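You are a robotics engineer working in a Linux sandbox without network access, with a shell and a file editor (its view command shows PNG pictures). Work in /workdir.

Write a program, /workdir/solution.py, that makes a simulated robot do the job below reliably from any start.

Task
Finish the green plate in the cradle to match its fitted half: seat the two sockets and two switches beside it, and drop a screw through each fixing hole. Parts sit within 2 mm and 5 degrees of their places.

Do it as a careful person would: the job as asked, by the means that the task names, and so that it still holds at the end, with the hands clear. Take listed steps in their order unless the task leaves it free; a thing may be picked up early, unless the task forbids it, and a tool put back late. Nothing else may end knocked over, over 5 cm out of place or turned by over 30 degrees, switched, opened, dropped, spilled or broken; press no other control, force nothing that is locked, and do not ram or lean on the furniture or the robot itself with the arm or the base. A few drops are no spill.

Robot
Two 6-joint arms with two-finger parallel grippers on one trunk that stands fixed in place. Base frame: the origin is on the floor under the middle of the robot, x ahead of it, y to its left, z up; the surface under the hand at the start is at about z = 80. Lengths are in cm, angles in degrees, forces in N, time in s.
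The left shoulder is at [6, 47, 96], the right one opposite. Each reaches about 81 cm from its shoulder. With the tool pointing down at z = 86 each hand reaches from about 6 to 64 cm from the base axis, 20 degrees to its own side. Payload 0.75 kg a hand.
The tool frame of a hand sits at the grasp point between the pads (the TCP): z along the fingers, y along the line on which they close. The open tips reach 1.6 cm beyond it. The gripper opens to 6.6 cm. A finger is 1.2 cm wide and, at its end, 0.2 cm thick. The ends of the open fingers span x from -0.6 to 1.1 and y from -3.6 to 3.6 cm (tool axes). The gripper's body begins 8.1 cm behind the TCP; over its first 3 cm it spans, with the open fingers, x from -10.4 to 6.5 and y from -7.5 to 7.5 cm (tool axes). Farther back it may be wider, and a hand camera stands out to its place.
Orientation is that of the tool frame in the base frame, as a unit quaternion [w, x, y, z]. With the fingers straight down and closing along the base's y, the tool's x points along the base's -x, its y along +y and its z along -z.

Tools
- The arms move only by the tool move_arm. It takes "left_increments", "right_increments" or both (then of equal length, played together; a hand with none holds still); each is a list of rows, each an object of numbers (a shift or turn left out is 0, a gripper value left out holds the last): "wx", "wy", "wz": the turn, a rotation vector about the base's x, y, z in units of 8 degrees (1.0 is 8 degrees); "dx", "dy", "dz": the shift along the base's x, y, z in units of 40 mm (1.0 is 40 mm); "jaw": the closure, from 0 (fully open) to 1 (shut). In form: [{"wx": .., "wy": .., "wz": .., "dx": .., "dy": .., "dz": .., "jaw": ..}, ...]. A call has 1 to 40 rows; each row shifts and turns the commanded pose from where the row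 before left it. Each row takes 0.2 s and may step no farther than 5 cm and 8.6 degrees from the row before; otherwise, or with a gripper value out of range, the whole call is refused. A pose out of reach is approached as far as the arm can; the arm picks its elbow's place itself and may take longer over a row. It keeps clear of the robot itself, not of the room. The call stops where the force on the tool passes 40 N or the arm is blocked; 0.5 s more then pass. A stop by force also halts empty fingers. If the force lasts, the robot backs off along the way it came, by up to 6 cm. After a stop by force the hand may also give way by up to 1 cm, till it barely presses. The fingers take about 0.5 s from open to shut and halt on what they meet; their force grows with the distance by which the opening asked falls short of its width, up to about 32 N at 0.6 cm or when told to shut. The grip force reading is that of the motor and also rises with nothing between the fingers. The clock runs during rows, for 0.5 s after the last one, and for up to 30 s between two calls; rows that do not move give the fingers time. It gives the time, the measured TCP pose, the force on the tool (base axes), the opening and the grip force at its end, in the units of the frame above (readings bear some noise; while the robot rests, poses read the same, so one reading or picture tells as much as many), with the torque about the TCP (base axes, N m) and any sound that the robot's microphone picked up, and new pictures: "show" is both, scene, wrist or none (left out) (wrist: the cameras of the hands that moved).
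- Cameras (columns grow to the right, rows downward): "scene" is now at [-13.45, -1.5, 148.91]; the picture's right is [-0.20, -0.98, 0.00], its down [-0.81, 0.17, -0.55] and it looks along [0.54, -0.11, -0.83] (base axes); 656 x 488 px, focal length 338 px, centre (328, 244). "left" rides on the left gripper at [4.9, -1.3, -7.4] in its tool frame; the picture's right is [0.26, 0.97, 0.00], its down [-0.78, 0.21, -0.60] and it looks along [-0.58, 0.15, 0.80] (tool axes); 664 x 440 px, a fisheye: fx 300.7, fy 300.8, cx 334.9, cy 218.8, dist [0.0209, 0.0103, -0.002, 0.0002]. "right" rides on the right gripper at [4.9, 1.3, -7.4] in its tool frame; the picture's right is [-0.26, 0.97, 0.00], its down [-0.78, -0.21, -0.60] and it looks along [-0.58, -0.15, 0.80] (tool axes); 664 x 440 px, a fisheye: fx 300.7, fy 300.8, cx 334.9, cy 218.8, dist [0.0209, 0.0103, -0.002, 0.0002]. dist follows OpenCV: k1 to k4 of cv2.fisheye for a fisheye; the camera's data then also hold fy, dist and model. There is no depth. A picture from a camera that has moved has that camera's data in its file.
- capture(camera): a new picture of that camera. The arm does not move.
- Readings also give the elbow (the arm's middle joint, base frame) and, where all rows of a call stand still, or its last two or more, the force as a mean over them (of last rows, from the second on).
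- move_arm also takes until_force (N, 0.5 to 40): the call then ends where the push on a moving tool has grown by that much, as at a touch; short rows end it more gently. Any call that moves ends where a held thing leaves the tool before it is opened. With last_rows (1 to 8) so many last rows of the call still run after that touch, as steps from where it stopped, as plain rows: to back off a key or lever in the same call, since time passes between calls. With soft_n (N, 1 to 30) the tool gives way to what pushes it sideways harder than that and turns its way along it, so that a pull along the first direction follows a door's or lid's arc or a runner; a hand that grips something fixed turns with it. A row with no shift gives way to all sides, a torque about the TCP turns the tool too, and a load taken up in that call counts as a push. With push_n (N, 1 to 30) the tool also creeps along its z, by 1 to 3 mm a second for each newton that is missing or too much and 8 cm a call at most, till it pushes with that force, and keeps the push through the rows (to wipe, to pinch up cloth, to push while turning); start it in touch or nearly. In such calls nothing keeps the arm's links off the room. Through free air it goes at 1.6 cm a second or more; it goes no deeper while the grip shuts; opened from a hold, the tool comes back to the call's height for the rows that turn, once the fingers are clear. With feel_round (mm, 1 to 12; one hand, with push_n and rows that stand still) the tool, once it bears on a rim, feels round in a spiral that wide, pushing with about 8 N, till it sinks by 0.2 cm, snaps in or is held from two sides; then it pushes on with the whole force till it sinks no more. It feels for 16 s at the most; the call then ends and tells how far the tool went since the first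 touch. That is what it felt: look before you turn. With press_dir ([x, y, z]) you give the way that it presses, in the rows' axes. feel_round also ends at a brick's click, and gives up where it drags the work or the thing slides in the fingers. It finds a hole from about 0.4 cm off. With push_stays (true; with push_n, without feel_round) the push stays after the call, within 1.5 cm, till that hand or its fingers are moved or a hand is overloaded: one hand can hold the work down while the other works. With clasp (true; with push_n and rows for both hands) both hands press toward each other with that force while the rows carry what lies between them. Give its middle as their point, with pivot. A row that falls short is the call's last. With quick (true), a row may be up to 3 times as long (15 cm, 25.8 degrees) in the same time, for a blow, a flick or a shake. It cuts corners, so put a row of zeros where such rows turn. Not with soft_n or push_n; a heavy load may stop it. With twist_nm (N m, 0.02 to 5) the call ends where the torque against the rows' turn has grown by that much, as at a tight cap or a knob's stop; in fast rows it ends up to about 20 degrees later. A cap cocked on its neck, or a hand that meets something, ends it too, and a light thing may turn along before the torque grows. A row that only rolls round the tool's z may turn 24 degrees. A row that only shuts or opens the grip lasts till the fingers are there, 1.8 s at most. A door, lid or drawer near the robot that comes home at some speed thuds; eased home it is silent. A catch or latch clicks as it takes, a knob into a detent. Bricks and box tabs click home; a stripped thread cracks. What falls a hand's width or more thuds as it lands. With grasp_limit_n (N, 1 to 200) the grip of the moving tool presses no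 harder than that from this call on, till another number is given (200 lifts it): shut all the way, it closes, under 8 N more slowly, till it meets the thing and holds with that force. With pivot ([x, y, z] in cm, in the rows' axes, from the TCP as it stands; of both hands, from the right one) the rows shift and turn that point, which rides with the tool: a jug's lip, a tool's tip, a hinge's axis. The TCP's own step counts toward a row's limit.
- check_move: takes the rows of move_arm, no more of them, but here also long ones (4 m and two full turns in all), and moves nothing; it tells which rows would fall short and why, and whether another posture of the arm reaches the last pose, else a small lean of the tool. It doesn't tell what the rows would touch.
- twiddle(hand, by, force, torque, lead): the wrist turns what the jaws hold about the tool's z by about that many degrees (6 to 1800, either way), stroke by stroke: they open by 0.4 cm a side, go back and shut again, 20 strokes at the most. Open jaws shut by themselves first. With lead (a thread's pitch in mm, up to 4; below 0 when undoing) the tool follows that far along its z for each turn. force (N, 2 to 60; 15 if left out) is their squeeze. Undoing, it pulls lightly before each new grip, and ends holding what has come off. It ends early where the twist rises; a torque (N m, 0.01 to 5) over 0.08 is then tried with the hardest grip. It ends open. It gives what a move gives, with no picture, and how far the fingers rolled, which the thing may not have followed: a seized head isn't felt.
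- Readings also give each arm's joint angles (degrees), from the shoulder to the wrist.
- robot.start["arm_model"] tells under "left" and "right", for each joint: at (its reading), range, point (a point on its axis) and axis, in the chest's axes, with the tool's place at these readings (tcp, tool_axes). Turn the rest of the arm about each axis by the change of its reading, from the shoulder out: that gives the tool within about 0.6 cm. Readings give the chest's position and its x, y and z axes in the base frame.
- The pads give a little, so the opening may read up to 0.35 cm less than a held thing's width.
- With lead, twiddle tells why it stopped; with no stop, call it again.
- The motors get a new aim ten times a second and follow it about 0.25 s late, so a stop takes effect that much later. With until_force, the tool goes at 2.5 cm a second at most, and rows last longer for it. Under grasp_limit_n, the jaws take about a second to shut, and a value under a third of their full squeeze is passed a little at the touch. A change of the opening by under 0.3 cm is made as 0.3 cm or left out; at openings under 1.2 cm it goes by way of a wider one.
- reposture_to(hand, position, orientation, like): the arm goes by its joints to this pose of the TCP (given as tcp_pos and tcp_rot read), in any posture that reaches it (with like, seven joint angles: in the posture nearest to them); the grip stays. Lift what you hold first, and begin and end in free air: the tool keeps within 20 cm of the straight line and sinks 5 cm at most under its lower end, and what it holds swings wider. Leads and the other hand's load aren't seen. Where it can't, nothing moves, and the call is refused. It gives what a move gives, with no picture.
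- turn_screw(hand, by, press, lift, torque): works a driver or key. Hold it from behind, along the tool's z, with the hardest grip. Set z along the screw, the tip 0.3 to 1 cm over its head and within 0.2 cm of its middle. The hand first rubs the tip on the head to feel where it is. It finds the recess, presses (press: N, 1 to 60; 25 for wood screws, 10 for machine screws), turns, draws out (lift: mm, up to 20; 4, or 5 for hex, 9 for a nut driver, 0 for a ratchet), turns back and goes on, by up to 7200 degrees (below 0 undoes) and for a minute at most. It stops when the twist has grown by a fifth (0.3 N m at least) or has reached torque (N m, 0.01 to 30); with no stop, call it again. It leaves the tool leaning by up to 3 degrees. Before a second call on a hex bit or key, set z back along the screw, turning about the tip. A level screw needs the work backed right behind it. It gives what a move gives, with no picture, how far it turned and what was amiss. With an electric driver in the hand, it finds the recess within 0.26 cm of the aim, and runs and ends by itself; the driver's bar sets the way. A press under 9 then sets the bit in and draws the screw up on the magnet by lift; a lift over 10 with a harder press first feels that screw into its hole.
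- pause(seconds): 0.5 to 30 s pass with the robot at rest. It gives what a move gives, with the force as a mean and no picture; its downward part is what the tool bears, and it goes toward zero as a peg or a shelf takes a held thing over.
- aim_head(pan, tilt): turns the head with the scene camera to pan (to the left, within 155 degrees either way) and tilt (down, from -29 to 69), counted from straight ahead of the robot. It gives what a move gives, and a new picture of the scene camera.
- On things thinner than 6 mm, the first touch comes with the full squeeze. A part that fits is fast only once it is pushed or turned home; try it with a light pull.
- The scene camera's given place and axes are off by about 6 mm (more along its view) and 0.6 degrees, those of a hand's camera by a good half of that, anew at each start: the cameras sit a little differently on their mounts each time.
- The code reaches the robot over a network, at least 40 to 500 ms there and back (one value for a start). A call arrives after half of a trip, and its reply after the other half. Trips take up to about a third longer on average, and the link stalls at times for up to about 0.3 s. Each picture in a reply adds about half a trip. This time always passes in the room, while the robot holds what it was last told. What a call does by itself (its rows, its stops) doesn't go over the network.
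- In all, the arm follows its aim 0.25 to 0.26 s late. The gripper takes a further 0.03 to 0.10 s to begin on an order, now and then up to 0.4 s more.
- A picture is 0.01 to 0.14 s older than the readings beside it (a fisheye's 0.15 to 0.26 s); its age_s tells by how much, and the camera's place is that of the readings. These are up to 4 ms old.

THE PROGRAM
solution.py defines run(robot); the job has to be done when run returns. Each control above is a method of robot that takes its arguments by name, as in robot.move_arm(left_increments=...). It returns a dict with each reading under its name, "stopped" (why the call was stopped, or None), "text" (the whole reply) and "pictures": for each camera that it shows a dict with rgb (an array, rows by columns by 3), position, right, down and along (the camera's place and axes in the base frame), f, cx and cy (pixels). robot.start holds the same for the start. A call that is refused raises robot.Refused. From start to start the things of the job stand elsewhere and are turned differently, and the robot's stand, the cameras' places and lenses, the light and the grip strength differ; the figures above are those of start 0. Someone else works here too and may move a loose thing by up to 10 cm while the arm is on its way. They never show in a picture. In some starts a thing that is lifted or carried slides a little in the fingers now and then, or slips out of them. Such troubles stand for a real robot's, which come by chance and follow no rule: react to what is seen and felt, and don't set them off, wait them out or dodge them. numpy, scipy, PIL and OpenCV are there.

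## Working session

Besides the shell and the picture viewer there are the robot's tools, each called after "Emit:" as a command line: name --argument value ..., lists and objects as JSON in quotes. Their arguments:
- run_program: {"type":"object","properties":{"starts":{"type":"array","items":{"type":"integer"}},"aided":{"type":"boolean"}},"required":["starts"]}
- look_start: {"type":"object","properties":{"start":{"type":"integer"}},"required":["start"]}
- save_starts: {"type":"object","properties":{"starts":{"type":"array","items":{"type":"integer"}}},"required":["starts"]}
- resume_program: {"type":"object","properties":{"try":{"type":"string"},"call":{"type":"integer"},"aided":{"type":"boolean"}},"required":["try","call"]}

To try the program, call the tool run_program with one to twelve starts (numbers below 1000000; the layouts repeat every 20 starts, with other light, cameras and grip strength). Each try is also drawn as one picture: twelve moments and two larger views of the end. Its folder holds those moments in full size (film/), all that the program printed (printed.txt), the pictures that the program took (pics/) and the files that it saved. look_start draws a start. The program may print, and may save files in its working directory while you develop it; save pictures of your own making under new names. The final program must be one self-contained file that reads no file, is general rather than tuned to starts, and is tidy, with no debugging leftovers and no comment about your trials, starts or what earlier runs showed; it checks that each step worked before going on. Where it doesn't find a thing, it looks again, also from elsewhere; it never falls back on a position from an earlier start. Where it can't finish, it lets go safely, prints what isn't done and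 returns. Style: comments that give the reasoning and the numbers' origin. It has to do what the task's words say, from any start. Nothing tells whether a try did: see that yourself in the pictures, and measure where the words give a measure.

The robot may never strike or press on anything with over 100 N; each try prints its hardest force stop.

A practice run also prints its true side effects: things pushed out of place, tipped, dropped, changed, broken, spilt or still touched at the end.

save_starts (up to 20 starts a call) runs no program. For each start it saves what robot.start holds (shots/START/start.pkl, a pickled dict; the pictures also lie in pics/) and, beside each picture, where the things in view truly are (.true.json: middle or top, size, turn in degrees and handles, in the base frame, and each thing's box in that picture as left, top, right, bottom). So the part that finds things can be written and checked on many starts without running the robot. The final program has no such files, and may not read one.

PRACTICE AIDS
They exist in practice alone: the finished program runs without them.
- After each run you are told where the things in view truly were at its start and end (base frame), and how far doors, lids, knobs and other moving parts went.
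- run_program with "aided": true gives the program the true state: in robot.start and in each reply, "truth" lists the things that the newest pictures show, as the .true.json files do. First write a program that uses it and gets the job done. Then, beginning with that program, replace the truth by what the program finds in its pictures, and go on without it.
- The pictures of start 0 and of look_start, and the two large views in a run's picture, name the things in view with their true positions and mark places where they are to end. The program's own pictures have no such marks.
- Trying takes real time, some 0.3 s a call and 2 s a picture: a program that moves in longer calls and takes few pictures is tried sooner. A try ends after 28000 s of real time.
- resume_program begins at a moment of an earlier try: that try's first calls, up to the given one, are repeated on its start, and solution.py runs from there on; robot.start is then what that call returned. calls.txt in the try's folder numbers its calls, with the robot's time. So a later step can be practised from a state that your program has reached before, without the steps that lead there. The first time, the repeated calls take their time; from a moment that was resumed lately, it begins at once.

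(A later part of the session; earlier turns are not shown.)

View /workdir/m.png

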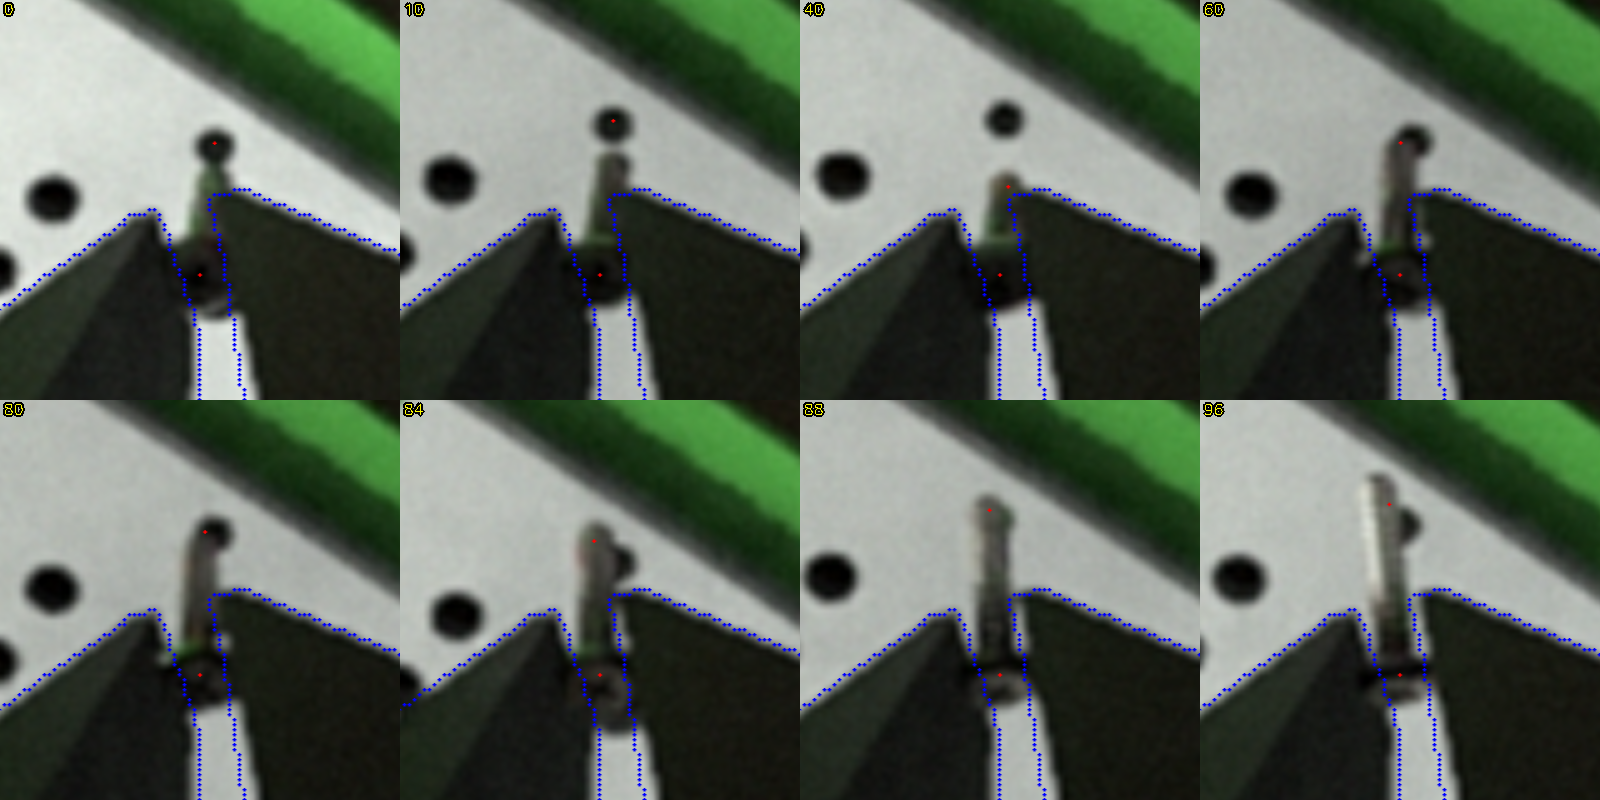

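```bash
cd /workdir && wc -l src/*.py dev/*.py solution.py && cat mk.py && cat src/a_head.py src/b_geom.py
```

```text
    12 src/a_head.py
   211 src/b_geom.py
   223 src/c_cloth.py
    88 src/d_edges.py
   208 src/e_models.py
    76 src/g_chain.py
   247 src/h_arm.py
   205 src/k_scene.py
   262 src/m_parts.py
   112 src/p_spot_screws.py
   229 src/q_screws.py
    49 src/z_job.py
    21 dev/arm0.py
    29 dev/base0.py
     6 dev/j0.py
    24 dev/kin0.py
    22 dev/rec.py
    18 dev/state.py
    19 dev/t_fine.py
    26 dev/t_full.py
     6 dev/t_parts.py
    50 dev/t_peck.py
    20 dev/t_peck2.py
     5 dev/t_survey.py
  1994 solution.py
  4162 total
# builds solution.py from src/ plus an optional dev tail
import glob,sys
s=''.join(open(f).read() for f in sorted(glob.glob('src/*.py')))
for f in sys.argv[1:]: s+='\n\n'+open(f).read()
open('solution.py','w').write(s)
compile(s,'s','exec')
import copy
import itertools
from functools import cached_property

import cv2
import numpy as np
from scipy.spatial.transform import Rotation

# Lengths are in cm. A pose is a 4 x 4 matrix. "World" is the base frame as the
# cameras see it; the arms' readings lie up to 1 cm and 6 degrees off it.
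TABLE = 80.0
X, Y, Z = np.eye(3)


# ---------------------------------------------------------------- geometry

def unit(v):
    return v / np.linalg.norm(v, axis=-1, keepdims=True)


def turn(axis, degrees):
    return cv2.Rodrigues(np.radians(degrees) * unit(np.array(axis, float)))[0]


def rotvec(R):
    return Rotation.from_matrix(R).as_rotvec()


def angle(a, b):
    """Degrees between two directions."""
    return np.degrees(np.arccos(np.clip(unit(a) @ unit(b), -1, 1)))


def pose(R=None, p=(0, 0, 0)):
    T = np.eye(4)
    if R is not None:
        T[:3, :3] = R
    T[:3, 3] = p
    return T


def inv(T):
    return pose(T[:3, :3].T, -T[:3, :3].T @ T[:3, 3])


def apply(T, points):
    return np.asarray(points) @ T[:3, :3].T + T[:3, 3]


def shifted(T, by):
    return pose(T[:3, :3], T[:3, 3] + by)


def nudged(T, d):
    """T shifted by d[:3] and turned about its own origin by the rotation vector d[3:]."""
    return pose(cv2.Rodrigues(np.array(d[3:6], float))[0] @ T[:3, :3], T[:3, 3] + d[:3])


def between(A, B):
    """The six numbers d with nudged(A, d) = B."""
    return np.r_[B[:3, 3] - A[:3, 3], rotvec(B[:3, :3] @ A[:3, :3].T)]


def yaw_of(T):
    return np.degrees(np.arctan2(T[1, 0], T[0, 0]))


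def motion_matrix(arms):
    """How points at these arms from a pose's origin move with nudged(): n x 3 x 6."""
    J = np.zeros((len(arms), 3, 6))
    J[:, :, :3] = np.eye(3)
    for k, axis in enumerate(np.eye(3)):
        J[:, :, 3 + k] = np.cross(axis, arms)
    return J


# ---------------------------------------------------------------- pictures

def blur(image, sigma):
    return cv2.GaussianBlur(image, (0, 0), sigma)


def ramp(x, zero, one):
    return np.clip((x - zero) / (one - zero), 0, 1)


def disc(radius):
    return cv2.getStructuringElement(cv2.MORPH_ELLIPSE, (2 * radius + 1,) * 2)


def grown(mask, radius):
    return cv2.dilate(mask.astype(np.uint8), disc(radius)) > 0


def sample(image, uv):
    """The image's values at the pixels uv (n x 2 or n x m x 2), 0 outside it."""
    uv = np.asarray(uv, np.float32)
    if uv.ndim == 2:
        return sample(image, uv[None])[0]
    return cv2.remap(image, uv, None, cv2.INTER_LINEAR, borderValue=0)


def peaks(scores, least, apart):
    """Row and column of the highest places of a map, best first, at least so far apart."""
    scores, found = np.array(scores, np.float32), []
    while scores.max() > least:
        v, u = np.unravel_index(np.argmax(scores), scores.shape)
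        found.append((v, u))
        cv2.circle(scores, (int(u), int(v)), apart, float(least) - 1, -1)
    return found


class Lens:
    """Pixels to directions in the camera's frame and back, pinhole or OpenCV fisheye."""

    def __init__(self, picture):
        self.f = np.array([picture["f"], picture.get("fy", picture["f"])])
        self.centre = np.array([picture["cx"], picture["cy"]])
        self.theta = np.linspace(0, 1.5, 3000)
        if picture.get("model") == "fisheye":
            self.radius = self.theta * np.polyval([*picture["dist"][::-1], 1], self.theta ** 2)
        else:
            self.radius = np.tan(self.theta)
        rows, columns = picture["rgb"].shape[:2]
        self.pixels = np.dstack(np.meshgrid(np.arange(columns), np.arange(rows))).astype(float)
        self.all_rays = self.rays(self.pixels)

    def rays(self, uv):
        xy = (np.asarray(uv, float) - self.centre) / self.f
        r = np.hypot(xy[..., 0], xy[..., 1]) + 1e-12
        theta = np.interp(r, self.radius, self.theta)
        return np.concatenate([xy * (np.sin(theta) / r)[..., None], np.cos(theta)[..., None]], -1)

    def project(self, points):
        r = np.hypot(points[..., 0], points[..., 1]) + 1e-12
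        radius = np.interp(np.arctan2(r, points[..., 2]), self.theta, self.radius)
        return points[..., :2] * (radius / r)[..., None] * self.f + self.centre


class View:
    """A picture and the pose T of its camera in the world."""

    def __init__(self, picture, lens):
        self.lens = lens
        self.rgb = np.asarray(picture["rgb"], np.float32)
        axes = np.array([picture["right"], picture["down"], picture["along"]], float).T
        self.read = pose(Rotation.from_matrix(axes).as_matrix(), picture["position"])
        self.T = self.read.copy()
        self.free = np.ones(self.rgb.shape[:2], np.float32)       # 0 where the hand hides the scene

    @cached_property
    def high(self):
        return np.maximum.reduce(cv2.split(self.rgb))

    @cached_property
    def low(self):
        return np.minimum.reduce(cv2.split(self.rgb))

    @cached_property
    def green(self):
        r, g, b = cv2.split(self.rgb)
        return g - np.maximum(r, b)

    @cached_property
    def white(self):
        """How like the parts' faces each pixel is, 0 to 1: nearly colourless and bright beside the cloth."""
        near = (blur(self.high * self.magenta, 20) + 0.01 * self.level) / (blur(np.float32(self.magenta), 20) + 0.01)
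        return ramp(self.low / (self.high + 1), 0.65, 0.82) * ramp(self.low / near, 0.65, 0.98)

    @cached_property
    def pits(self):
        """Dark spots up to 25 pixels across: the share of the light that they lack."""
        low = blur(self.low, 1.0)
        around = cv2.morphologyEx(low, cv2.MORPH_CLOSE, disc(12))
        return (around - low) / (around + 20)

    @cached_property
    def steel(self):
        """How like a screw each pixel is, 0 to 1. Steel's weakest colour is over 0.85 of its
        strongest, the cloth's under 0.7, but for the grey seam where teal meets magenta."""
        r, g, b = cv2.split(blur(self.rgb, 0.6))
        high, low = np.maximum.reduce([r, g, b]) + 3, np.minimum.reduce([r, g, b])
        redder = (r - g) / high
        seam = np.minimum(-cv2.erode(redder, disc(2)), cv2.dilate(redder, disc(2)))
        return ramp(low / high, 0.66, 0.84) * ramp(seam, 0.2, 0.08)

    @cached_property
    def magenta(self):
        """The pixels with the cloth's ground colour."""
        r, g, b = cv2.split(blur(self.rgb, 0.7))
        total = r + g + b + 20
        return (r - g > 0.1 * total) & (b - g > 0.03 * total) & (r > 40)

    @cached_property
    def level(self):
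        """The cloth's brightness, as the measure of the exposure."""
        return np.median(self.high[self.magenta]) if self.magenta.any() else 200.0

    @property
    def eye(self):
        return self.T[:3, 3]

    def project(self, points):
        return self.lens.project(apply(inv(self.T), points))

    def rays(self, uv):
        return self.lens.rays(uv) @ self.T[:3, :3].T

    def meet(self, rays, z):
        """Where world rays from the camera meet the level z; far off if they miss it."""
        return self.eye + rays * ((z - self.eye[2]) / np.minimum(rays[..., 2:], -1e-3))

    def on_level(self, uv, z):
        return self.meet(self.rays(uv), z)

    def ground(self, step=1):
        """The table point behind every step-th pixel."""
        return self.meet(self.lens.all_rays[::step, ::step] @ self.T[:3, :3].T, TABLE)

    def gain(self, points):
        """Pixels moved per cm that each point moves in the world: n x 2 x 3."""
        uv = self.project(points)
        return np.stack([(self.project(points + 0.01 * a) - uv) / 0.01 for a in np.eye(3)], -1)
```

```bash
cd /workdir && cat src/z_job.py dev/t_full.py dev/rec.py dev/state.py
```

```text
# ---------------------------------------------------------------- the job

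class Job:
    def __init__(self, robot):
        self.place = Workplace(robot)
        self.parts, self.screws = PartWork(self.place), ScrewWork(self.place)
        self.troubles = Trouble, robot.Refused

    def persist(self, step, left, allowed):
        """Repeats a step till nothing is left for it, within so many rounds."""
        for _ in range(allowed):
            if not left:
                return
            checkpoint(self)  #DEV
            try:
                step()
            except self.troubles as trouble:
                print(f"Trying again: {trouble}.")
                say(self.place.robot.n, trouble)  #DEV
                self.free_hands()
        if left:
            raise Trouble("too many tries have failed")

    def free_hands(self):
        """Sets down what a hand still holds, and lifts the hands clear."""
        for arm in (self.place.left, self.place.right):
            if arm.opening < 0.1:
                arm.holds = None
            if arm.holds is None:
                arm.follow([arm.q], free=False)
                arm.grip(arm.opening + 1.2)
            rise = PLATE_TOP + 4 - arm.hand[2, 3]
            if rise > 0:
                arm.line(shifted(arm.hand, rise * Z), pace=0.7, free=False)
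            if isinstance(arm.holds, Part):
                self.parts.set_down(arm, arm.holds)
            elif arm.holds is not None:
                self.screws.set_down()

    def do(self):
        self.screws.spot(self.place.survey())
        self.work()

    def work(self):
        self.persist(self.parts.step, self.place.empty, 20)
        self.persist(self.screws.step, self.screws.open, 20)
        self.place.park(self.place.right)
HELD=[]
def checkpoint(J):
    R=J.place.robot
    print('=====',R.n+getattr(R,'base',0),len(J.place.empty),len(J.screws.open))
    if CKPT and type(R).__name__=='Replay' and R.n in CKPT: dump((J.place,J),f'/workdir/st/{R.name}_{R.n}.pkl')
CKPT=globals().get('CKPT',())
def verdict(J):
    R=J.place.robot;W=J.place
    W.overview(apply(W.plate,-10*Y));T=list(R.truth)
    W.right.set_jaw(6.6);W.right.travel(W.lookout(W.right,apply(W.plate,-7*Y),15),W.HIGH);W.picture(W.right);T+=R.truth
    pl=[t for t in T if t['name']=='half-fitted plate'][0];P=inv(pose(turn(Z,pl['yaw']+90),[*pl['centre'][:2],PLATE_TOP]))
    bad=[]
    for kind,y in SLOTS:
        ok=[t for t in T if kind in t['name'] and np.abs(apply(P,t['centre'])-(0,y,-.55 if kind=='socket' else -.37)).max()<.21 and t['tilt']<4 and abs((t['yaw']-pl['yaw']+90)%(360 if kind=='socket' else 180)-90)<5]
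        if not ok: bad.append((kind,y))
        for x in (FIXING,-FIXING):
            s=[apply(P,t['centre'])[2].round(2) for t in T if t['name']=='fixing screw' and np.abs(apply(P,t['centre'])[:2]-(x,y)).max()<.3]
            print('screw',kind,y,x,s)
            if not s or s[0]>-.1: bad.append((x,y,s[:1]))
    say('VERDICT','OK' if not bad else bad)
def main(robot):
    global J
    J=Job(robot)
    try: J.do()
    except Trouble as e: say('gave up',robot.n,e)
    if robot.truth: verdict(J)
import pickle, time, traceback
np.set_printoptions(precision=3,suppress=True,linewidth=200)
class Recorder:
    def __init__(s,robot):
        s.r=robot;s.start=robot.start;s.Refused=robot.Refused;s.log=[('start',{},s.slim(robot.start))];s.truth=robot.start.get('truth',[]);s.n=0
    def slim(s,r):
        r=dict(r);r['pictures']={k:{**p,'rgb':cv2.imencode('.png',np.asarray(p['rgb'],np.uint8),[cv2.IMWRITE_PNG_COMPRESSION,1])[1]} for k,p in r.get('pictures',{}).items()};return r
    def __getattr__(s,name):
        def f(**kw):
            r=getattr(s.r,name)(**kw);s.n+=1;s.log.append((name,kw,s.slim(r)));s.truth=r.get('truth',[]);return r
        return f
def run(robot):
    if type(robot).__name__=='Replay': return main(robot)
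    R=Recorder(robot);t=time.process_time()
    try: main(R)
    except Exception: traceback.print_exc()
    finally: pickle.dump(R.log,open('rec.pkl','wb'));print('cpu',round(time.process_time()-t))
import builtins
_LOG=open('log.txt','w') if __name__!='lib' else None
def print(*a,**k):
    builtins.print(*a,**k,file=_LOG,flush=True)
say=builtins.print
import pickle,gzip
class _P(pickle.Pickler):
    def persistent_id(s,o):
        if isinstance(o,type) and globals().get(o.__name__) is o and o.__module__ in (__name__,'builtins','lib','__main__') and not hasattr(__import__('builtins'),o.__name__): return ('class',o.__name__)
        if type(o).__name__ in ('Recorder','Replay'): return ('robot',None)
        if isinstance(o,np.ndarray) and o.dtype==np.float32 and o.ndim==3 and o.shape[2]==3 and o.shape[0]>400: return ('img',cv2.imencode('.png',o.astype(np.uint8))[1].tobytes())
def dump(o,name):
    W=o[0]
    for v in W.cloth.views:
        for k in ('high','low','green','white','magenta'): v.__dict__.pop(k,None)
    with gzip.open(name,'wb',1) as f: _P(f).dump(o)
def load(name,robot):
    class U(pickle.Unpickler):
        def persistent_load(s,p):
            if p[0]=='class': return globals()[p[1]]
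            if p[0]=='img': return cv2.imdecode(np.frombuffer(p[1],np.uint8),1).astype(np.float32)
            return robot
    with gzip.open(name,'rb') as f: return U(f).load()
```

```bash
cd /workdir && cat src/c_cloth.py src/d_edges.py
```

```text
# ---------------------------------------------------------------- the cloth as a map

def cloth_pattern(view):
    """A picture's stripe pattern and where it shows cloth.

    The pattern is a ratio of colours, so shadows and exposure drop out; all stripes come
    out higher than the magenta ground. Cloth is what is coloured, not dark like the
    fingers, not green like the plate, and near some magenta.
    """
    r, g, b = cv2.split(blur(view.rgb, 0.7))
    total = r + g + b + 20
    high, low = np.maximum.reduce([r, g, b]), np.minimum.reduce([r, g, b])
    other = (high < 0.33 * view.level) | (high - low < 0.15 * high) | (g - np.maximum(r, b) > 0.13 * total)
    other = cv2.morphologyEx(other.astype(np.uint8), cv2.MORPH_OPEN, disc(2))
    near = cv2.distanceTransform((~view.magenta).astype(np.uint8), cv2.DIST_L2, 3) < 14
    return (0.7 * g - r) / total, (near & ~grown(other, 4)).astype(np.float32)


def search_blocks(a, a_ok, b, b_ok, size, reach):
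    """Where blocks of a lie in b, by correlation: their centres and their shifts."""
    def detail(image, ok):
        return (image - blur(image * ok, 8) / (blur(ok, 8) + 1e-3)) * ok
    a, b = detail(a, a_ok), np.pad(detail(b, b_ok), reach)
    centres, shifts = [], []
    for v in range(0, a.shape[0] - size + 1, size // 2):
        for u in range(0, a.shape[1] - size + 1, size // 2):
            block = np.s_[v:v + size, u:u + size]
            if a_ok[block].mean() < 0.6 or b_ok[block].mean() < 0.4 or a[block].std() < 0.012:
                continue
            score = cv2.matchTemplate(b[v:v + size + 2 * reach, u:u + size + 2 * reach],
                                      a[block], cv2.TM_CCOEFF_NORMED)
            _, best, _, at = cv2.minMaxLoc(score)
            if best > 0.6:
                centres.append((u + size / 2, v + size / 2))
                shifts.append(np.subtract(at, reach))
    return np.reshape(centres, (-1, 2)).astype(float), np.reshape(shifts, (-1, 2)).astype(float)


def flow_blocks(a, b, ok, size, sigma):
    """The same for shifts of about a pixel, from the gradients. Each block has its own
    gain and offset, and comes with a 2 x 2 weight, as a stripe tells little along itself."""
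    cover = blur(ok, sigma)
    a, b = blur(a * ok, sigma) / (cover + 1e-4), blur(b * ok, sigma) / (cover + 1e-4)
    rows, columns = a.shape[0] // size, a.shape[1] // size

    def blocks(image):
        image = image[:rows * size, :columns * size].reshape(rows, size, columns, size)
        return image.transpose(0, 2, 1, 3).reshape(rows * columns, -1)
    w = blocks((cover > 0.9).astype(np.float32))
    keep = w.mean(1) > 0.4
    w = w[keep]
    count = w.sum(1)
    layers = [a, b, cv2.Scharr(b, -1, 1, 0) / 32, cv2.Scharr(b, -1, 0, 1) / 32]
    layers = np.stack([blocks(layer)[keep] for layer in layers], 1)
    layers = (layers - (layers * w[:, None]).sum(2, keepdims=True) / count[:, None, None]) * w[:, None]
    M = (layers @ layers.transpose(0, 2, 1)).astype(float) / count[:, None, None]
    x = np.linalg.solve(M[:, 1:, 1:] + 1e-7 * np.eye(3), M[:, 1:, :1])[..., 0]
    left = M[:, 0, 0] - (x * M[:, 1:, 0]).sum(1)
    good = (x[:, 0] > 0.25) & (x[:, 0] < 4) & (left < 0.2 * M[:, 0, 0]) & (M[:, 0, 0] > 0.012 ** 2)
    x, M, left = x[good], M[good], left[good]
    weight = M[:, 2:, 2:] * (x[:, 0] ** 2 / (left + 0.01 * M[:, 0, 0]))[:, None, None] * 4
    v, u = np.divmod(np.flatnonzero(keep)[good], columns)
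    return np.c_[u, v] * size + (size - 1) / 2, x[:, 1:] / x[:, :1], weight


def softened(errors, weights, scale):
    """Weights lowered for matches that lie far off (Cauchy), and the matches' misfits."""
    misfit = np.einsum("ni,nij,nj->n", errors, weights, errors)
    return weights / (1 + misfit / scale ** 2)[:, None, None], misfit


def resect(view, uv, points, weights, guess, scales):
    """Moves the view's camera till the world points fall on their pixels. The guess
    holds it loosely (1 cm, 3 degrees) where the points leave it free."""
    prior = np.diag([1, 1, 1, 400, 400, 400.0])
    for scale in scales:
        errors = uv - view.project(points)
        J = -view.gain(points) @ motion_matrix(points - view.eye)
        W, misfit = softened(errors, weights, scale)
        JW = J.transpose(0, 2, 1) @ W
        H = (JW @ J).sum(0) + prior
        pull = (JW @ errors[..., None]).sum(0)[:, 0] + prior @ between(view.T, guess)
        view.T = nudged(view.T, np.linalg.solve(H, pull))
    return misfit


class Cloth:
    """A map of the tablecloth, made anew in each run from the hands' own pictures.

    Matching a picture with it gives the camera's true pose, which the readings do not.
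    """
    CELL = 0.06                      # about a pixel of the survey pictures
    CORNER = np.array([10.0, -85.0])  # covers all that the two hands reach
    SHAPE = (2400, 1150)

    def __init__(self):
        self.views = []
        self.clear()

    def clear(self):
        self.sum = np.zeros(self.SHAPE, np.float32)
        self.weight = np.zeros(self.SHAPE, np.float32)

    def paint(self, view):
        """Blends a picture in; near, steep views count most, and the rims fade out."""
        reach = 1.5 * (view.eye[2] - TABLE)
        low = np.maximum((view.eye[:2] - reach - self.CORNER) / self.CELL, 0).astype(int)
        high = np.minimum((view.eye[:2] + reach - self.CORNER) / self.CELL, self.SHAPE[::-1]).astype(int)
        xy = np.dstack(np.meshgrid(*map(np.arange, low, high))) * self.CELL + self.CORNER
        points = np.dstack([xy, np.full(xy.shape[:2], TABLE)])
        uv = view.project(points)
        inside = np.pad(view.is_cloth[1:-1, 1:-1].astype(np.uint8), 1)
        fade = np.minimum(cv2.distanceTransform(inside, cv2.DIST_L2, 3) / 15, 1) ** 2
        distance = np.linalg.norm(points - view.eye, axis=-1)
        height = view.eye[2] - TABLE
        weight = sample(fade, uv) * (20 * height / distance ** 2) ** 4
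        weight *= np.clip((1.8 - distance / height) / 0.2, 0, 1)
        window = np.s_[low[1]:high[1], low[0]:high[0]]
        self.sum[window] += weight * sample(view.pattern, uv)
        self.weight[window] += weight

    def add(self, view):
        self.views.append(view)
        self.paint(view)

    def inland(self, points):
        """How far inside the magenta part of the map these points lie; below 0 outside it."""
        magenta = cv2.erode(np.uint8(self.sum < -0.3 * self.weight), disc(2))
        hull = cv2.convexHull(cv2.findNonZero(magenta))
        return [self.CELL * cv2.pointPolygonTest(hull, tuple((p[:2] - self.CORNER) / self.CELL), True) for p in points]

    def expected(self, view, step):
        """The map as this view should see it, and where that is known."""
        ground = view.ground(step)
        at = (ground[..., :2] - self.CORNER) / self.CELL
        weight = sample(self.weight, at)
        steep = np.linalg.norm(ground - view.eye, axis=-1) < 3.5 * (view.eye[2] - TABLE)
        return sample(self.sum, at) / (weight + 1e-9), ((weight > 1e-3) & steep).astype(np.float32)

    def locate(self, view, reach, needed):
        """Corrects view.T, which may be `reach` pixels off. Tells whether that is sure."""
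        guess = view.T
        half, half_ok = blur(view.pattern, 0.8)[::2, ::2], view.is_cloth[::2, ::2]
        for pixels in ([reach // 2] if reach > 12 else []) + [6]:
            at, shift = search_blocks(half, half_ok, *self.expected(view, 2), 32, pixels)
            if len(at) < 6:
                view.T = guess
                return False
            uv, points = 2 * at, view.on_level(2 * (at + shift), TABLE)
            agree = self.consensus(view, uv, points)
            resect(view, uv[agree], points[agree], np.tile(np.eye(2) / 9, (agree.sum(), 1, 1)), guess, (9, 2, 1))
        for step, size, sigma in ((2, 16, 1.5), (2, 16, 0.8), (1, 28, 1.3)):
            seen, known = self.expected(view, step)
            a, ok = (half, half_ok) if step == 2 else (view.pattern, view.is_cloth)
            at, shift, weights = flow_blocks(a, seen, ok * known, size, sigma)
            if len(at) < 10:
                view.T = guess
                return False
            points = view.on_level(step * (at + shift), TABLE)
            misfit = resect(view, step * at, points, weights / step ** 2, guess, (4, 2, 1.5))
        view.blocks, view.share = int((misfit < 4).sum()), (misfit < 4).mean()  #DEV
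        if (misfit < 4).sum() < max(10, needed * len(misfit)):
            view.T = guess
            return False
        return True

    @staticmethod
    def consensus(view, uv, points):
        """The largest set of matches that one small move of the camera explains (RANSAC)."""
        errors = uv - view.project(points)
        J = -view.gain(points) @ motion_matrix(points - view.eye)
        picks = np.random.default_rng(0).integers(len(uv), size=(400, 3))
        A, e = J[picks].reshape(-1, 6, 6), errors[picks].reshape(-1, 6, 1)
        At = A.transpose(0, 2, 1)
        moves = np.linalg.solve(At @ A + 4 * np.diag([1, 1, 1, 400, 400, 400]), At @ e)[..., 0]
        off = np.linalg.norm(np.einsum("nij,mj->mni", J, moves) - errors, axis=-1)
        return off[np.argmin(np.minimum(off, 6).sum(1))] < 6

    def adjust(self):
        """Fits all the map's pictures to each other (bundle adjustment), which takes out
        the drift and slant that adding them one by one leaves."""
        views = self.views
        for sigma in (1.5, 0.8):
            pairs = []
            for i, a in enumerate(views):
                ground = a.ground(2)
                half = blur(a.pattern, 0.8)[::2, ::2]
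                for j, b in enumerate(views):
                    if i == j or np.linalg.norm(a.eye - b.eye) > 32:
                        continue
                    uv = b.project(ground)
                    ok = a.is_cloth[::2, ::2] * (sample(b.is_cloth, uv) > 0.99)
                    for view in (a, b):
                        ok = ok * (np.linalg.norm(ground - view.eye, axis=-1) < 2 * (view.eye[2] - TABLE))
                    at, shift, weights = flow_blocks(half, sample(blur(b.pattern, 0.8), uv), ok, 16, sigma)
                    if len(at) > 5:
                        pairs.append((i, j, 2 * at, b.project(a.on_level(2 * (at + shift), TABLE)), weights / 4))
            for scale in (4, 2, 1.5, 1.5):
                H, pull = np.zeros((6 * len(views),) * 2), np.zeros(6 * len(views))
                for i, view in enumerate(views):
                    own = np.arange(6 * i, 6 * i + 6)
                    H[own, own] = [1, 1, 1, 100, 100, 100]
                    pull[own] = H[own, own] * between(view.T, view.read)
                for i, j, uv, uv_other, weights in pairs:
                    a, b = views[i], views[j]
                    points = b.on_level(uv_other, TABLE)
                    errors, gain, ray = uv - a.project(points), a.gain(points), points - b.eye
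                    slide = np.eye(3) - (ray / ray[:, 2:])[:, :, None] * Z
                    J = np.concatenate([-gain @ motion_matrix(points - a.eye),
                                        gain @ slide @ motion_matrix(ray)], 2)
                    JW = J.transpose(0, 2, 1) @ softened(errors, weights, scale)[0]
                    both = np.r_[6 * i:6 * i + 6, 6 * j:6 * j + 6]
                    H[np.ix_(both, both)] += (JW @ J).sum(0)
                    pull[both] += (JW @ errors[..., None]).sum(0)[:, 0]
                for view, move in zip(views, np.linalg.solve(H, pull).reshape(-1, 6)):
                    view.T = nudged(view.T, move)

    def repaint(self):
        self.clear()
        for view in self.views:
            self.paint(view)


# ---------------------------------------------------------------- fitting outlines
# An outline is an array n x 3 x 3: for each of n points its place, its tangent and
# the direction in which the picture gets darker across it.

def segment(a, b, darker, spacing, trim=0.0):
    a, b = np.array(a, float), np.array(b, float)
    length, along = np.linalg.norm(b - a), unit(b - a)
    steps = np.linspace(trim, length - trim, max(2, int(length / spacing)))
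    return np.array([[a + s * along, along, darker] for s in steps])


def rectangle(centre, length, width, spacing, trim, sign=1):
    """A level rectangle, bright inside (sign 1) or dark inside (sign -1)."""
    x, y = X * length / 2, Y * width / 2
    return np.concatenate([segment(centre + u - v, centre + u + v, sign * unit(u), spacing, trim)
                           for u, v in ((x, y), (-x, y), (y, x), (-y, x))])


def hole(centre, diameter, count=12):
    out = [turn(Z, 360 * k / count) @ X for k in range(count)]
    return np.array([[centre + o * diameter / 2, np.cross(Z, o), -o] for o in out])


def placed(T, outline):
    outline = outline @ T[:3, :3].T
    outline[:, 0] += T[:3, 3]
    return outline


def find_edges(view, image, outline, reach, contrast, free=None):
    """Seeks each point's edge within `reach` pixels across it.

    Gives the edge's pixel, the direction of the search, whether the point could be seen
    (`free` marks such pixels) and whether an edge was there.
    """
    points = outline[:, 0]
    uv = view.project(points)
    along = unit(view.project(points + 0.01 * outline[:, 1]) - uv + 1e-12)
    across = np.c_[-along[:, 1], along[:, 0]]
    across *= np.sign(((view.project(points + 0.01 * outline[:, 2]) - uv) * across).sum(1))[:, None]
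    steps = np.arange(-reach - 1, reach + 1.01, 0.5)
    lines = uv[:, None] + steps[None, :, None] * across[:, None]
    profile = sample(image, lines)
    fall = (profile[:, :-4] + profile[:, 1:-3] - profile[:, 3:-1] - profile[:, 4:]) / 3
    steps = steps[2:-2]
    free = np.ones(image.shape, np.float32) if free is None else free
    clear = sample(free, lines)[:, 2:-2] > 0.99
    best = np.argmax(fall * clear * (1 - 0.3 * (steps / reach) ** 2), 1)
    k, rows = np.clip(best, 1, len(steps) - 2), np.arange(len(uv))
    a, b, c = fall[rows, k - 1], fall[rows, k], fall[rows, k + 1]
    offset = steps[k] + 0.25 * np.clip((c - a) / np.maximum(2 * b - a - c, 1e-9), -1, 1)
    seen = clear[:, len(steps) // 2]
    found = seen & (best == k) & (b > contrast) & clear[rows, k - 1] & clear[rows, k + 1]
    return uv + offset[:, None] * across, across, seen, found


def fit_outlines(T, sightings, prior, reaches, guess=None):
    """Moves the pose T till its outlines lie on the pictures' edges.

    sightings(T) lists (view, image, outline, contrast, free). `prior` is the 6 x 6 weight
    that ties T to the guess. Gives the pose, the share of the visible points that lie
    within a pixel of an edge, and the number of those.
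    """
    guess = T if guess is None else guess
    for reach in reaches:
        matches, visible = [], 0
        for view, image, outline, contrast, free in sightings(T):
            uv, across, seen, found = find_edges(view, image, placed(T, outline), reach, contrast, free)
            matches.append((view, outline[found, 0], uv[found], across[found]))
            visible += seen.sum()
        for scale in (reach / 2, reach / 4, reach / 6):
            errors, J = [], []
            for view, model, uv, across in matches:
                points = apply(T, model)
                errors.append(((uv - view.project(points)) * across).sum(1))
                J.append((across[:, None] @ view.gain(points) @ motion_matrix(points - T[:3, 3]))[:, 0])
            errors, J = np.concatenate(errors), np.concatenate(J)
            JW = J.T / (1 + (errors / max(scale, 0.5)) ** 2)
            T = nudged(T, np.linalg.solve(JW @ J + prior, JW @ errors + prior @ between(T, guess)))
    on_edge = int((np.abs(errors) < 1).sum())
    return T, on_edge / max(visible, 1), on_edge


def stiffness(shift, degrees):
    """The prior of a pose that is known to these amounts (each one number or three)."""
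    return np.diag(np.r_[np.ones(3) * shift, np.radians(np.ones(3) * degrees)] ** -2.0)
```

```bash
cd /workdir && cat src/e_models.py src/g_chain.py
```

```text
# ---------------------------------------------------------------- the things' shapes
# All sizes are measured on the things, in close pictures. The plate's frame lies in the
# middle of its top, x across it and y toward the fitted half. A part's frame lies in the
# middle of its face, x along it; seated, its axes are the plate's.

PLATE_TOP = TABLE + 2.85
PLATE_SIZE = (7.8, 30.3)
SLOTS = [("socket", -2.33), ("switch", -5.85), ("switch", -8.11), ("socket", -11.63)]
CUT_OUT = {"socket": (3.574, 3.27), "switch": (3.574, 1.275)}
PART_LENGTH = 5.6
PART_WIDTH = {"socket": 4.5, "switch": 2.2}
PART_TOP = TABLE + 2.05          # a loose part stands on its terminals
FLANGE = 0.5
FIXING = 2.3                     # the fixing holes lie this far from a part's middle
SOCKET_HOLES = [(1.154, 0, 0.71), (-0.197, 0.922, 0.46), (-0.197, -0.922, 0.46),
                (-1.098, 0.84, 0.46), (-1.098, -0.84, 0.46)]     # x, y, diameter; earth first
CRADLE = np.array([[-5.4, -16.8, -2.85], [5.4, 16.8, 0.2]])      # box round it, in the plate's frame
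ROW = np.array([[-2.8, -13.9, 0], [2.8, 13.9, FLANGE]])          # and round the seated parts
BLOCK_TOP = TABLE + 1.8
BLOCK = np.array([[-2.7, -5.45, -1.8], [2.7, 5.45, 0]])


def finger_outline(opening, eye):
    """The fingers' sharp edges that stand against the background, in the hand frame."""
    pieces = []
    for s in (1, -1):
        def inner(d):
            return np.array([-0.49 - 0.359 * d, s * (opening / 2 + 0.102 * d), -d])

        def outer(d):
            return np.array([0.49 + 0.198 * d, s * (opening / 2 + 0.206 + 0.448 * d), -d])
        pieces.append(segment(outer(0.2), outer(2.3), -s * Y, 0.08))
        if opening > 2 and s * eye[1] < opening / 2 - 0.5:
            pieces.append(segment(inner(0), inner(0) + 0.98 * X, -Z, 0.05, 0.12))
            pieces.append(segment(inner(0.3), inner(3.5), s * Y, 0.1))
    return np.concatenate(pieces)


def hull_mask(lens, corners):
    """The pixels that a convex body covers, given its corners in the camera's frame."""
    flat = corners[:, :2] / np.maximum(corners[:, 2:], 0.05)
    ring = cv2.convexHull(np.float32(flat))[:, 0]
    ring = unit(np.c_[ring, np.ones(len(ring))])
    rim = np.concatenate([np.linspace(a, b, 12) for a, b in zip(ring, np.roll(ring, -1, 0))])
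    return cv2.fillPoly(np.zeros(lens.pixels.shape[:2], np.uint8), [np.int32(lens.project(rim).round())], 1) > 0


def finger_mask(lens, mount, opening):
    """The pixels that the fingers cover: each is a wedge on a block."""
    mask = False
    for s in (1, -1):
        wedge = [(x, y, -d) for d in (0, 7.2) for x in (-0.49 - 0.359 * d, 0.49 + 0.198 * d)
                 for y in (0.102 * d, 0.206 + 0.448 * d)]
        block = [(x, y, -d) for x in (-1.8, 1.8) for y, d in ((0.6, 7.9), (1.6, 4.5), (3.5, 5.0), (4.0, 7.9))]
        for body in (wedge, block):
            mask = mask | hull_mask(lens, apply(inv(mount), (np.array(body) + opening / 2 * Y) * [1, s, 1]))
    return mask


def fit_mount(mount, views):
    """The camera's pose in the hand frame, from how the fingers show at several openings."""
    frames = []
    for view in views:
        frame = copy.copy(view)
        frame.T = np.eye(4)
        frames.append((frame, 60 * np.log(view.high + 20)))

    def sightings(T):
        return [(frame, image, finger_outline(frame.opening, inv(T)[:3, 3]), 12, None) for frame, image in frames]
    T, share, _ = fit_outlines(inv(mount), sightings, stiffness(0.5, 0.1), (24, 16, 8, 4, 2))
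    print("mount", share, between(mount, inv(T)).round(3))  #DEV
    return inv(T) if share > 0.5 else mount


def plate_sightings(view, T, empty):
    """The plate's rim, and the cut-outs and holes of the slots that are still empty."""
    rim = rectangle(np.zeros(3), *PLATE_SIZE, 0.25, 1.0)
    found = [(view, view.green, rim, 10, view.free)]
    for kind, y in empty:
        inner = [rectangle(y * Y, *CUT_OUT[kind], 0.15, 0.2, -1)] + [hole((x, y, 0), 0.39, 8) for x in (FIXING, -FIXING)]
        found.append((view, view.rgb[..., 1], np.concatenate(inner), 10, view.free))
    return found


def part_holes(kind):
    return [(FIXING, 0, 0.32), (-FIXING, 0, 0.32)] + SOCKET_HOLES * (kind == "socket")


def darkness(view, points):
    """How much darker than its surroundings the picture is at each point: near 1 in a hole."""
    return sample(view.pits, view.project(points))


def part_sightings(view, T, kind):
    """A part's holes and the rim of its face. The rim is rounded, so the edge that shows
    moves round it with the line of sight; a side that faces the camera ends in a second edge."""
    eye, bevel = apply(inv(T), view.eye), 0.08
    half = np.array([PART_LENGTH, PART_WIDTH[kind], 0]) / 2
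    face = [hole((x, y, 0), size) for x, y, size in part_holes(kind)]
    sides = []
    for out in (X, -X, Y, -Y):
        along = np.cross(Z, out)
        centre = out * (half - bevel) - bevel * Z
        grazed = unit(np.cross(along, eye - centre))
        top = centre + bevel * (grazed if grazed[2] > 0 else unit(out - grazed[2] * Z))
        face.append(segment(top - along * half, top + along * half, out, 0.15, 0.25))
        if grazed[2] < -0.3:
            bottom = centre - (FLANGE - 2 * bevel) * Z + bevel * grazed
            sides.append(segment(bottom - along * half, bottom + along * half, grazed, 0.3, 0.25))
    found = [(view, view.low, np.concatenate(face), 10, view.free)]
    return found + [(view, 100 * view.low / (view.high + 10), outline, 8, view.free) for outline in sides]


def fit_part(view, kind, T, prior, reaches=(8, 4, 2, 2)):
    return fit_outlines(T, lambda T: part_sightings(view, T, kind), prior, reaches)


def part_box(kind):
    half = np.array([PART_LENGTH, PART_WIDTH[kind]]) / 2
    return np.array([[*-half, TABLE - PART_TOP], [*half, 0.35 * (kind == "switch")]])


def grid_points(centre, half, cell, z):
    """A level grid of world points; its columns run along x and its rows along y."""
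    steps = np.arange(-round(half / cell), round(half / cell) + 1) * cell
    x, y = np.meshgrid(centre[0] + steps, centre[1] + steps)
    return np.dstack([x, y, np.full(x.shape, z)])


def within(points, centre, length, width):
    return (np.abs(points[..., :2] - centre[:2]) < (length / 2, width / 2)).all(-1)


def laid_out(views, layers, points):
    """The pictures' layers at these world points, as a mean in which near views count most."""
    total, weight = 0, 1e-9
    for view in views:
        uv = view.project(points)
        seen = (sample(view.free, uv) * (((points - view.eye) / 20) ** 2).sum(-1) ** -2)[..., None]
        total = total + seen * np.dstack([sample(np.float32(layer), uv) for layer in layers(view)])
        weight = weight + seen
    return np.float32(total / weight)


def find_shape(views, layers, stencil, size, centre, reach, z, yaws, cell, least):
    """Lays the pictures' layers out on the level z and slides and turns a stencil over them.
    Gives the matches that score at least so much of 1, best first, as (score, pose)."""
    points = grid_points(centre, reach + size, cell, z)
    image = laid_out(views, layers, points)
    best, best_yaw = -np.inf, 0
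    for yaw in yaws:
        weights = np.float32(np.dstack(stencil(grid_points((0, 0), size, cell, 0) @ turn(Z, yaw))))
        scores = cv2.matchTemplate(image, weights, cv2.TM_CCORR) / weights.clip(0).sum()
        best, best_yaw = np.maximum(best, scores), np.where(scores > best, yaw, best_yaw)
    rim = len(weights) // 2
    return [(best[v, u], pose(turn(Z, best_yaw[v, u]), points[v + rim, u + rim]))
            for v, u in peaks(best, least, int(0.6 * rim))]


def find_plate(views, centre, reach, yaws, cell, empty=SLOTS):
    """The green plate, told from other green things by its size and its white half."""
    def layers(view):
        return view.green > 0.22 * view.high + 3, view.white

    def stencil(points):
        plate, fitted = within(points, 0 * Y, *PLATE_SIZE), within(points, 7 * Y, PART_LENGTH, 13.8)
        cut = np.any([within(points, y * Y, *CUT_OUT[kind]) for kind, y in SLOTS], 0)
        for kind, y in set(SLOTS) - set(empty):
            fitted |= within(points, y * Y, PART_LENGTH, PART_WIDTH[kind])
        around = within(points, 0 * Y, *np.add(PLATE_SIZE, 3))
        green = plate & ~fitted & ~cut
        return green - 0.5 * (around & ~green), fitted - 0.5 * (around & ~fitted)
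    found = find_shape(views, layers, stencil, 17, centre, reach, PLATE_TOP, yaws, cell, 0.5)
    print("plate", [(round(s, 2), T[:2, 3]) for s, T in found])  #DEV
    return found[0][1] if found else None


def find_block(views, plate, centre, reach, cell):
    """The wooden block that holds screws: a brown patch of its size with cloth all round."""
    def layers(view):
        r, g, b = cv2.split(blur(view.rgb, 0.7))
        return (r > 1.1 * g) & (r < 1.9 * g) & (g > 1.1 * b), view.magenta

    def stencil(points):
        top, around = (within(points, 0 * Y, *(2 * BLOCK[1, :2] + rim)) for rim in (0, 2))
        return top - 0.5 * (around & ~top), -1.0 * top
    found = find_shape(views, layers, stencil, 7, centre, reach, BLOCK_TOP, yaw_of(plate) + np.arange(-90, 90, 6), cell, 0.55)
    print("block", [(round(s, 2), (inv(plate) @ T)[:2, 3]) for s, T in found])  #DEV
    return found[0][1] if found else None


def box_corners(T, box):
    return apply(T, [(x, y, z) for x in box[:, 0] for y in box[:, 1] for z in box[:, 2]])


def box_distance(points, T, box):
    local = apply(inv(T), points)
    return np.linalg.norm(local - np.clip(local, *box), axis=-1)


def hand_points(opening):
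    """Points on the fingers and on the front of the gripper's body, in the hand frame."""
    fingers = [(x, s * (opening / 2 + y), -d) for s in (1, -1) for d in (0, 0.5, 1, 1.5, 2.2, 3, 4, 5)
               for x in (-0.49 - 0.359 * d, 0, 0.49 + 0.198 * d) for y in (0.102 * d, 0.206 + 0.448 * d)]
    body = [(x, y, -9.65) for x in np.linspace(-10.7, 6.3, 9) for y in np.linspace(-7.5, 7.5, 9)]
    return np.array(fingers), np.array(body)


# ---------------------------------------------------------------- the arms

def aimed(yaw, tilt=0.0):
    """The hand's axes. At 0, 0 the fingers point down and close along y, with the camera on
    the near side. A tilt turns them about that closing line; above 0 the camera rises."""
    return turn(Z, yaw) @ turn(Y, tilt) @ np.diag([-1.0, 1, -1])


def bearing(v):
    return np.degrees(np.arctan2(v[1], v[0]))


class Chain:
    """An arm's kinematics, from the joints to the hand frame: the tool's axes, with the
    origin midway between the ends of the fingertips."""
    USED = [0, 1, 3, 4, 5, 6]                     # the model's third joint is a blank
    TIPS = pose(None, (0.27, 0, 1.55))            # the hand frame in the tool frame

    def __init__(self, start, side):
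        model = start["arm_model"][side]
        chest = pose(np.array(start["chest axes"]).T, start["chest position"])
        self.rest = np.radians(np.array(model["at"])[self.USED])
        self.low, self.high = np.radians(np.array(model["range"])[self.USED]).T
        self.points = apply(chest, np.array(model["point"])[self.USED])
        self.axes = unit(np.array(model["axis"])[self.USED] @ chest[:3, :3].T)
        axes = Rotation.from_matrix(np.array(model["tool_axes"]).T).as_matrix()
        self.hand = chest @ pose(axes, model["tcp"]) @ self.TIPS
        self.shoulder = self.points[1]

    def links(self, q):
        """The hand's pose, and a point and the direction of each joint's axis."""
        T, points, axes = np.eye(4), [], []
        for point, axis, change in zip(self.points, self.axes, q - self.rest):
            points.append(T[:3, :3] @ point + T[:3, 3])
            axes.append(T[:3, :3] @ axis)
            R = cv2.Rodrigues(axis * change)[0]
            T = T @ pose(R, point - R @ point)
        return T @ self.hand, np.array(points), np.array(axes)

    def forward(self, q):
        return self.links(q)[0]

    def jacobian(self, q):
        T, points, axes = self.links(q)
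        return T, np.vstack([np.cross(axes, T[:3, 3] - points).T, axes.T])

    def loads(self, q):
        """Gravity's torque on each joint, with upper arm, forearm and hand weighing 1 each."""
        T, points, axes = self.links(q)
        load = np.zeros(6)
        for a, b, borne in ((points[1], points[2], 2), (points[2], points[4], 3), (points[4], T[:3, 3], 6)):
            load[:borne] += (np.cross((a + b) / 2 - points[:borne], -Z) * axes[:borne]).sum(1)
        return load

    def seed(self, goal):
        """The usual elbow-up posture, with the waist and the last joint turned to the goal."""
        q = np.radians([0.0, 15, 95, 0, 70, 0])
        for k in (0, 5):
            T, points, axes = self.links(q)
            a, b = (M[:3, 1] if k else M[:3, 3] - points[0] for M in (T, goal))
            q[k] = np.radians((bearing(b) - bearing(a) + 180) % 360 - 180) * np.sign(axes[k, 2])
        return np.clip(q, self.low, self.high)

    def inverse(self, goal, q):
        """The joints near q that give this hand pose, or None."""
        weight = np.array([1, 1, 1, 20, 20, 20.0])
        for _ in range(25):
            T, J = self.jacobian(q)
            error, J = between(T, goal) * weight, J * weight[:, None]
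            if np.abs(error).max() < 1e-3:
                return q
            step = np.linalg.solve(J.T @ J + 0.2 * np.eye(6), J.T @ error)
            q = np.clip(q + step * min(1, 0.4 / np.abs(step).max()), self.low, self.high)
        return None
```

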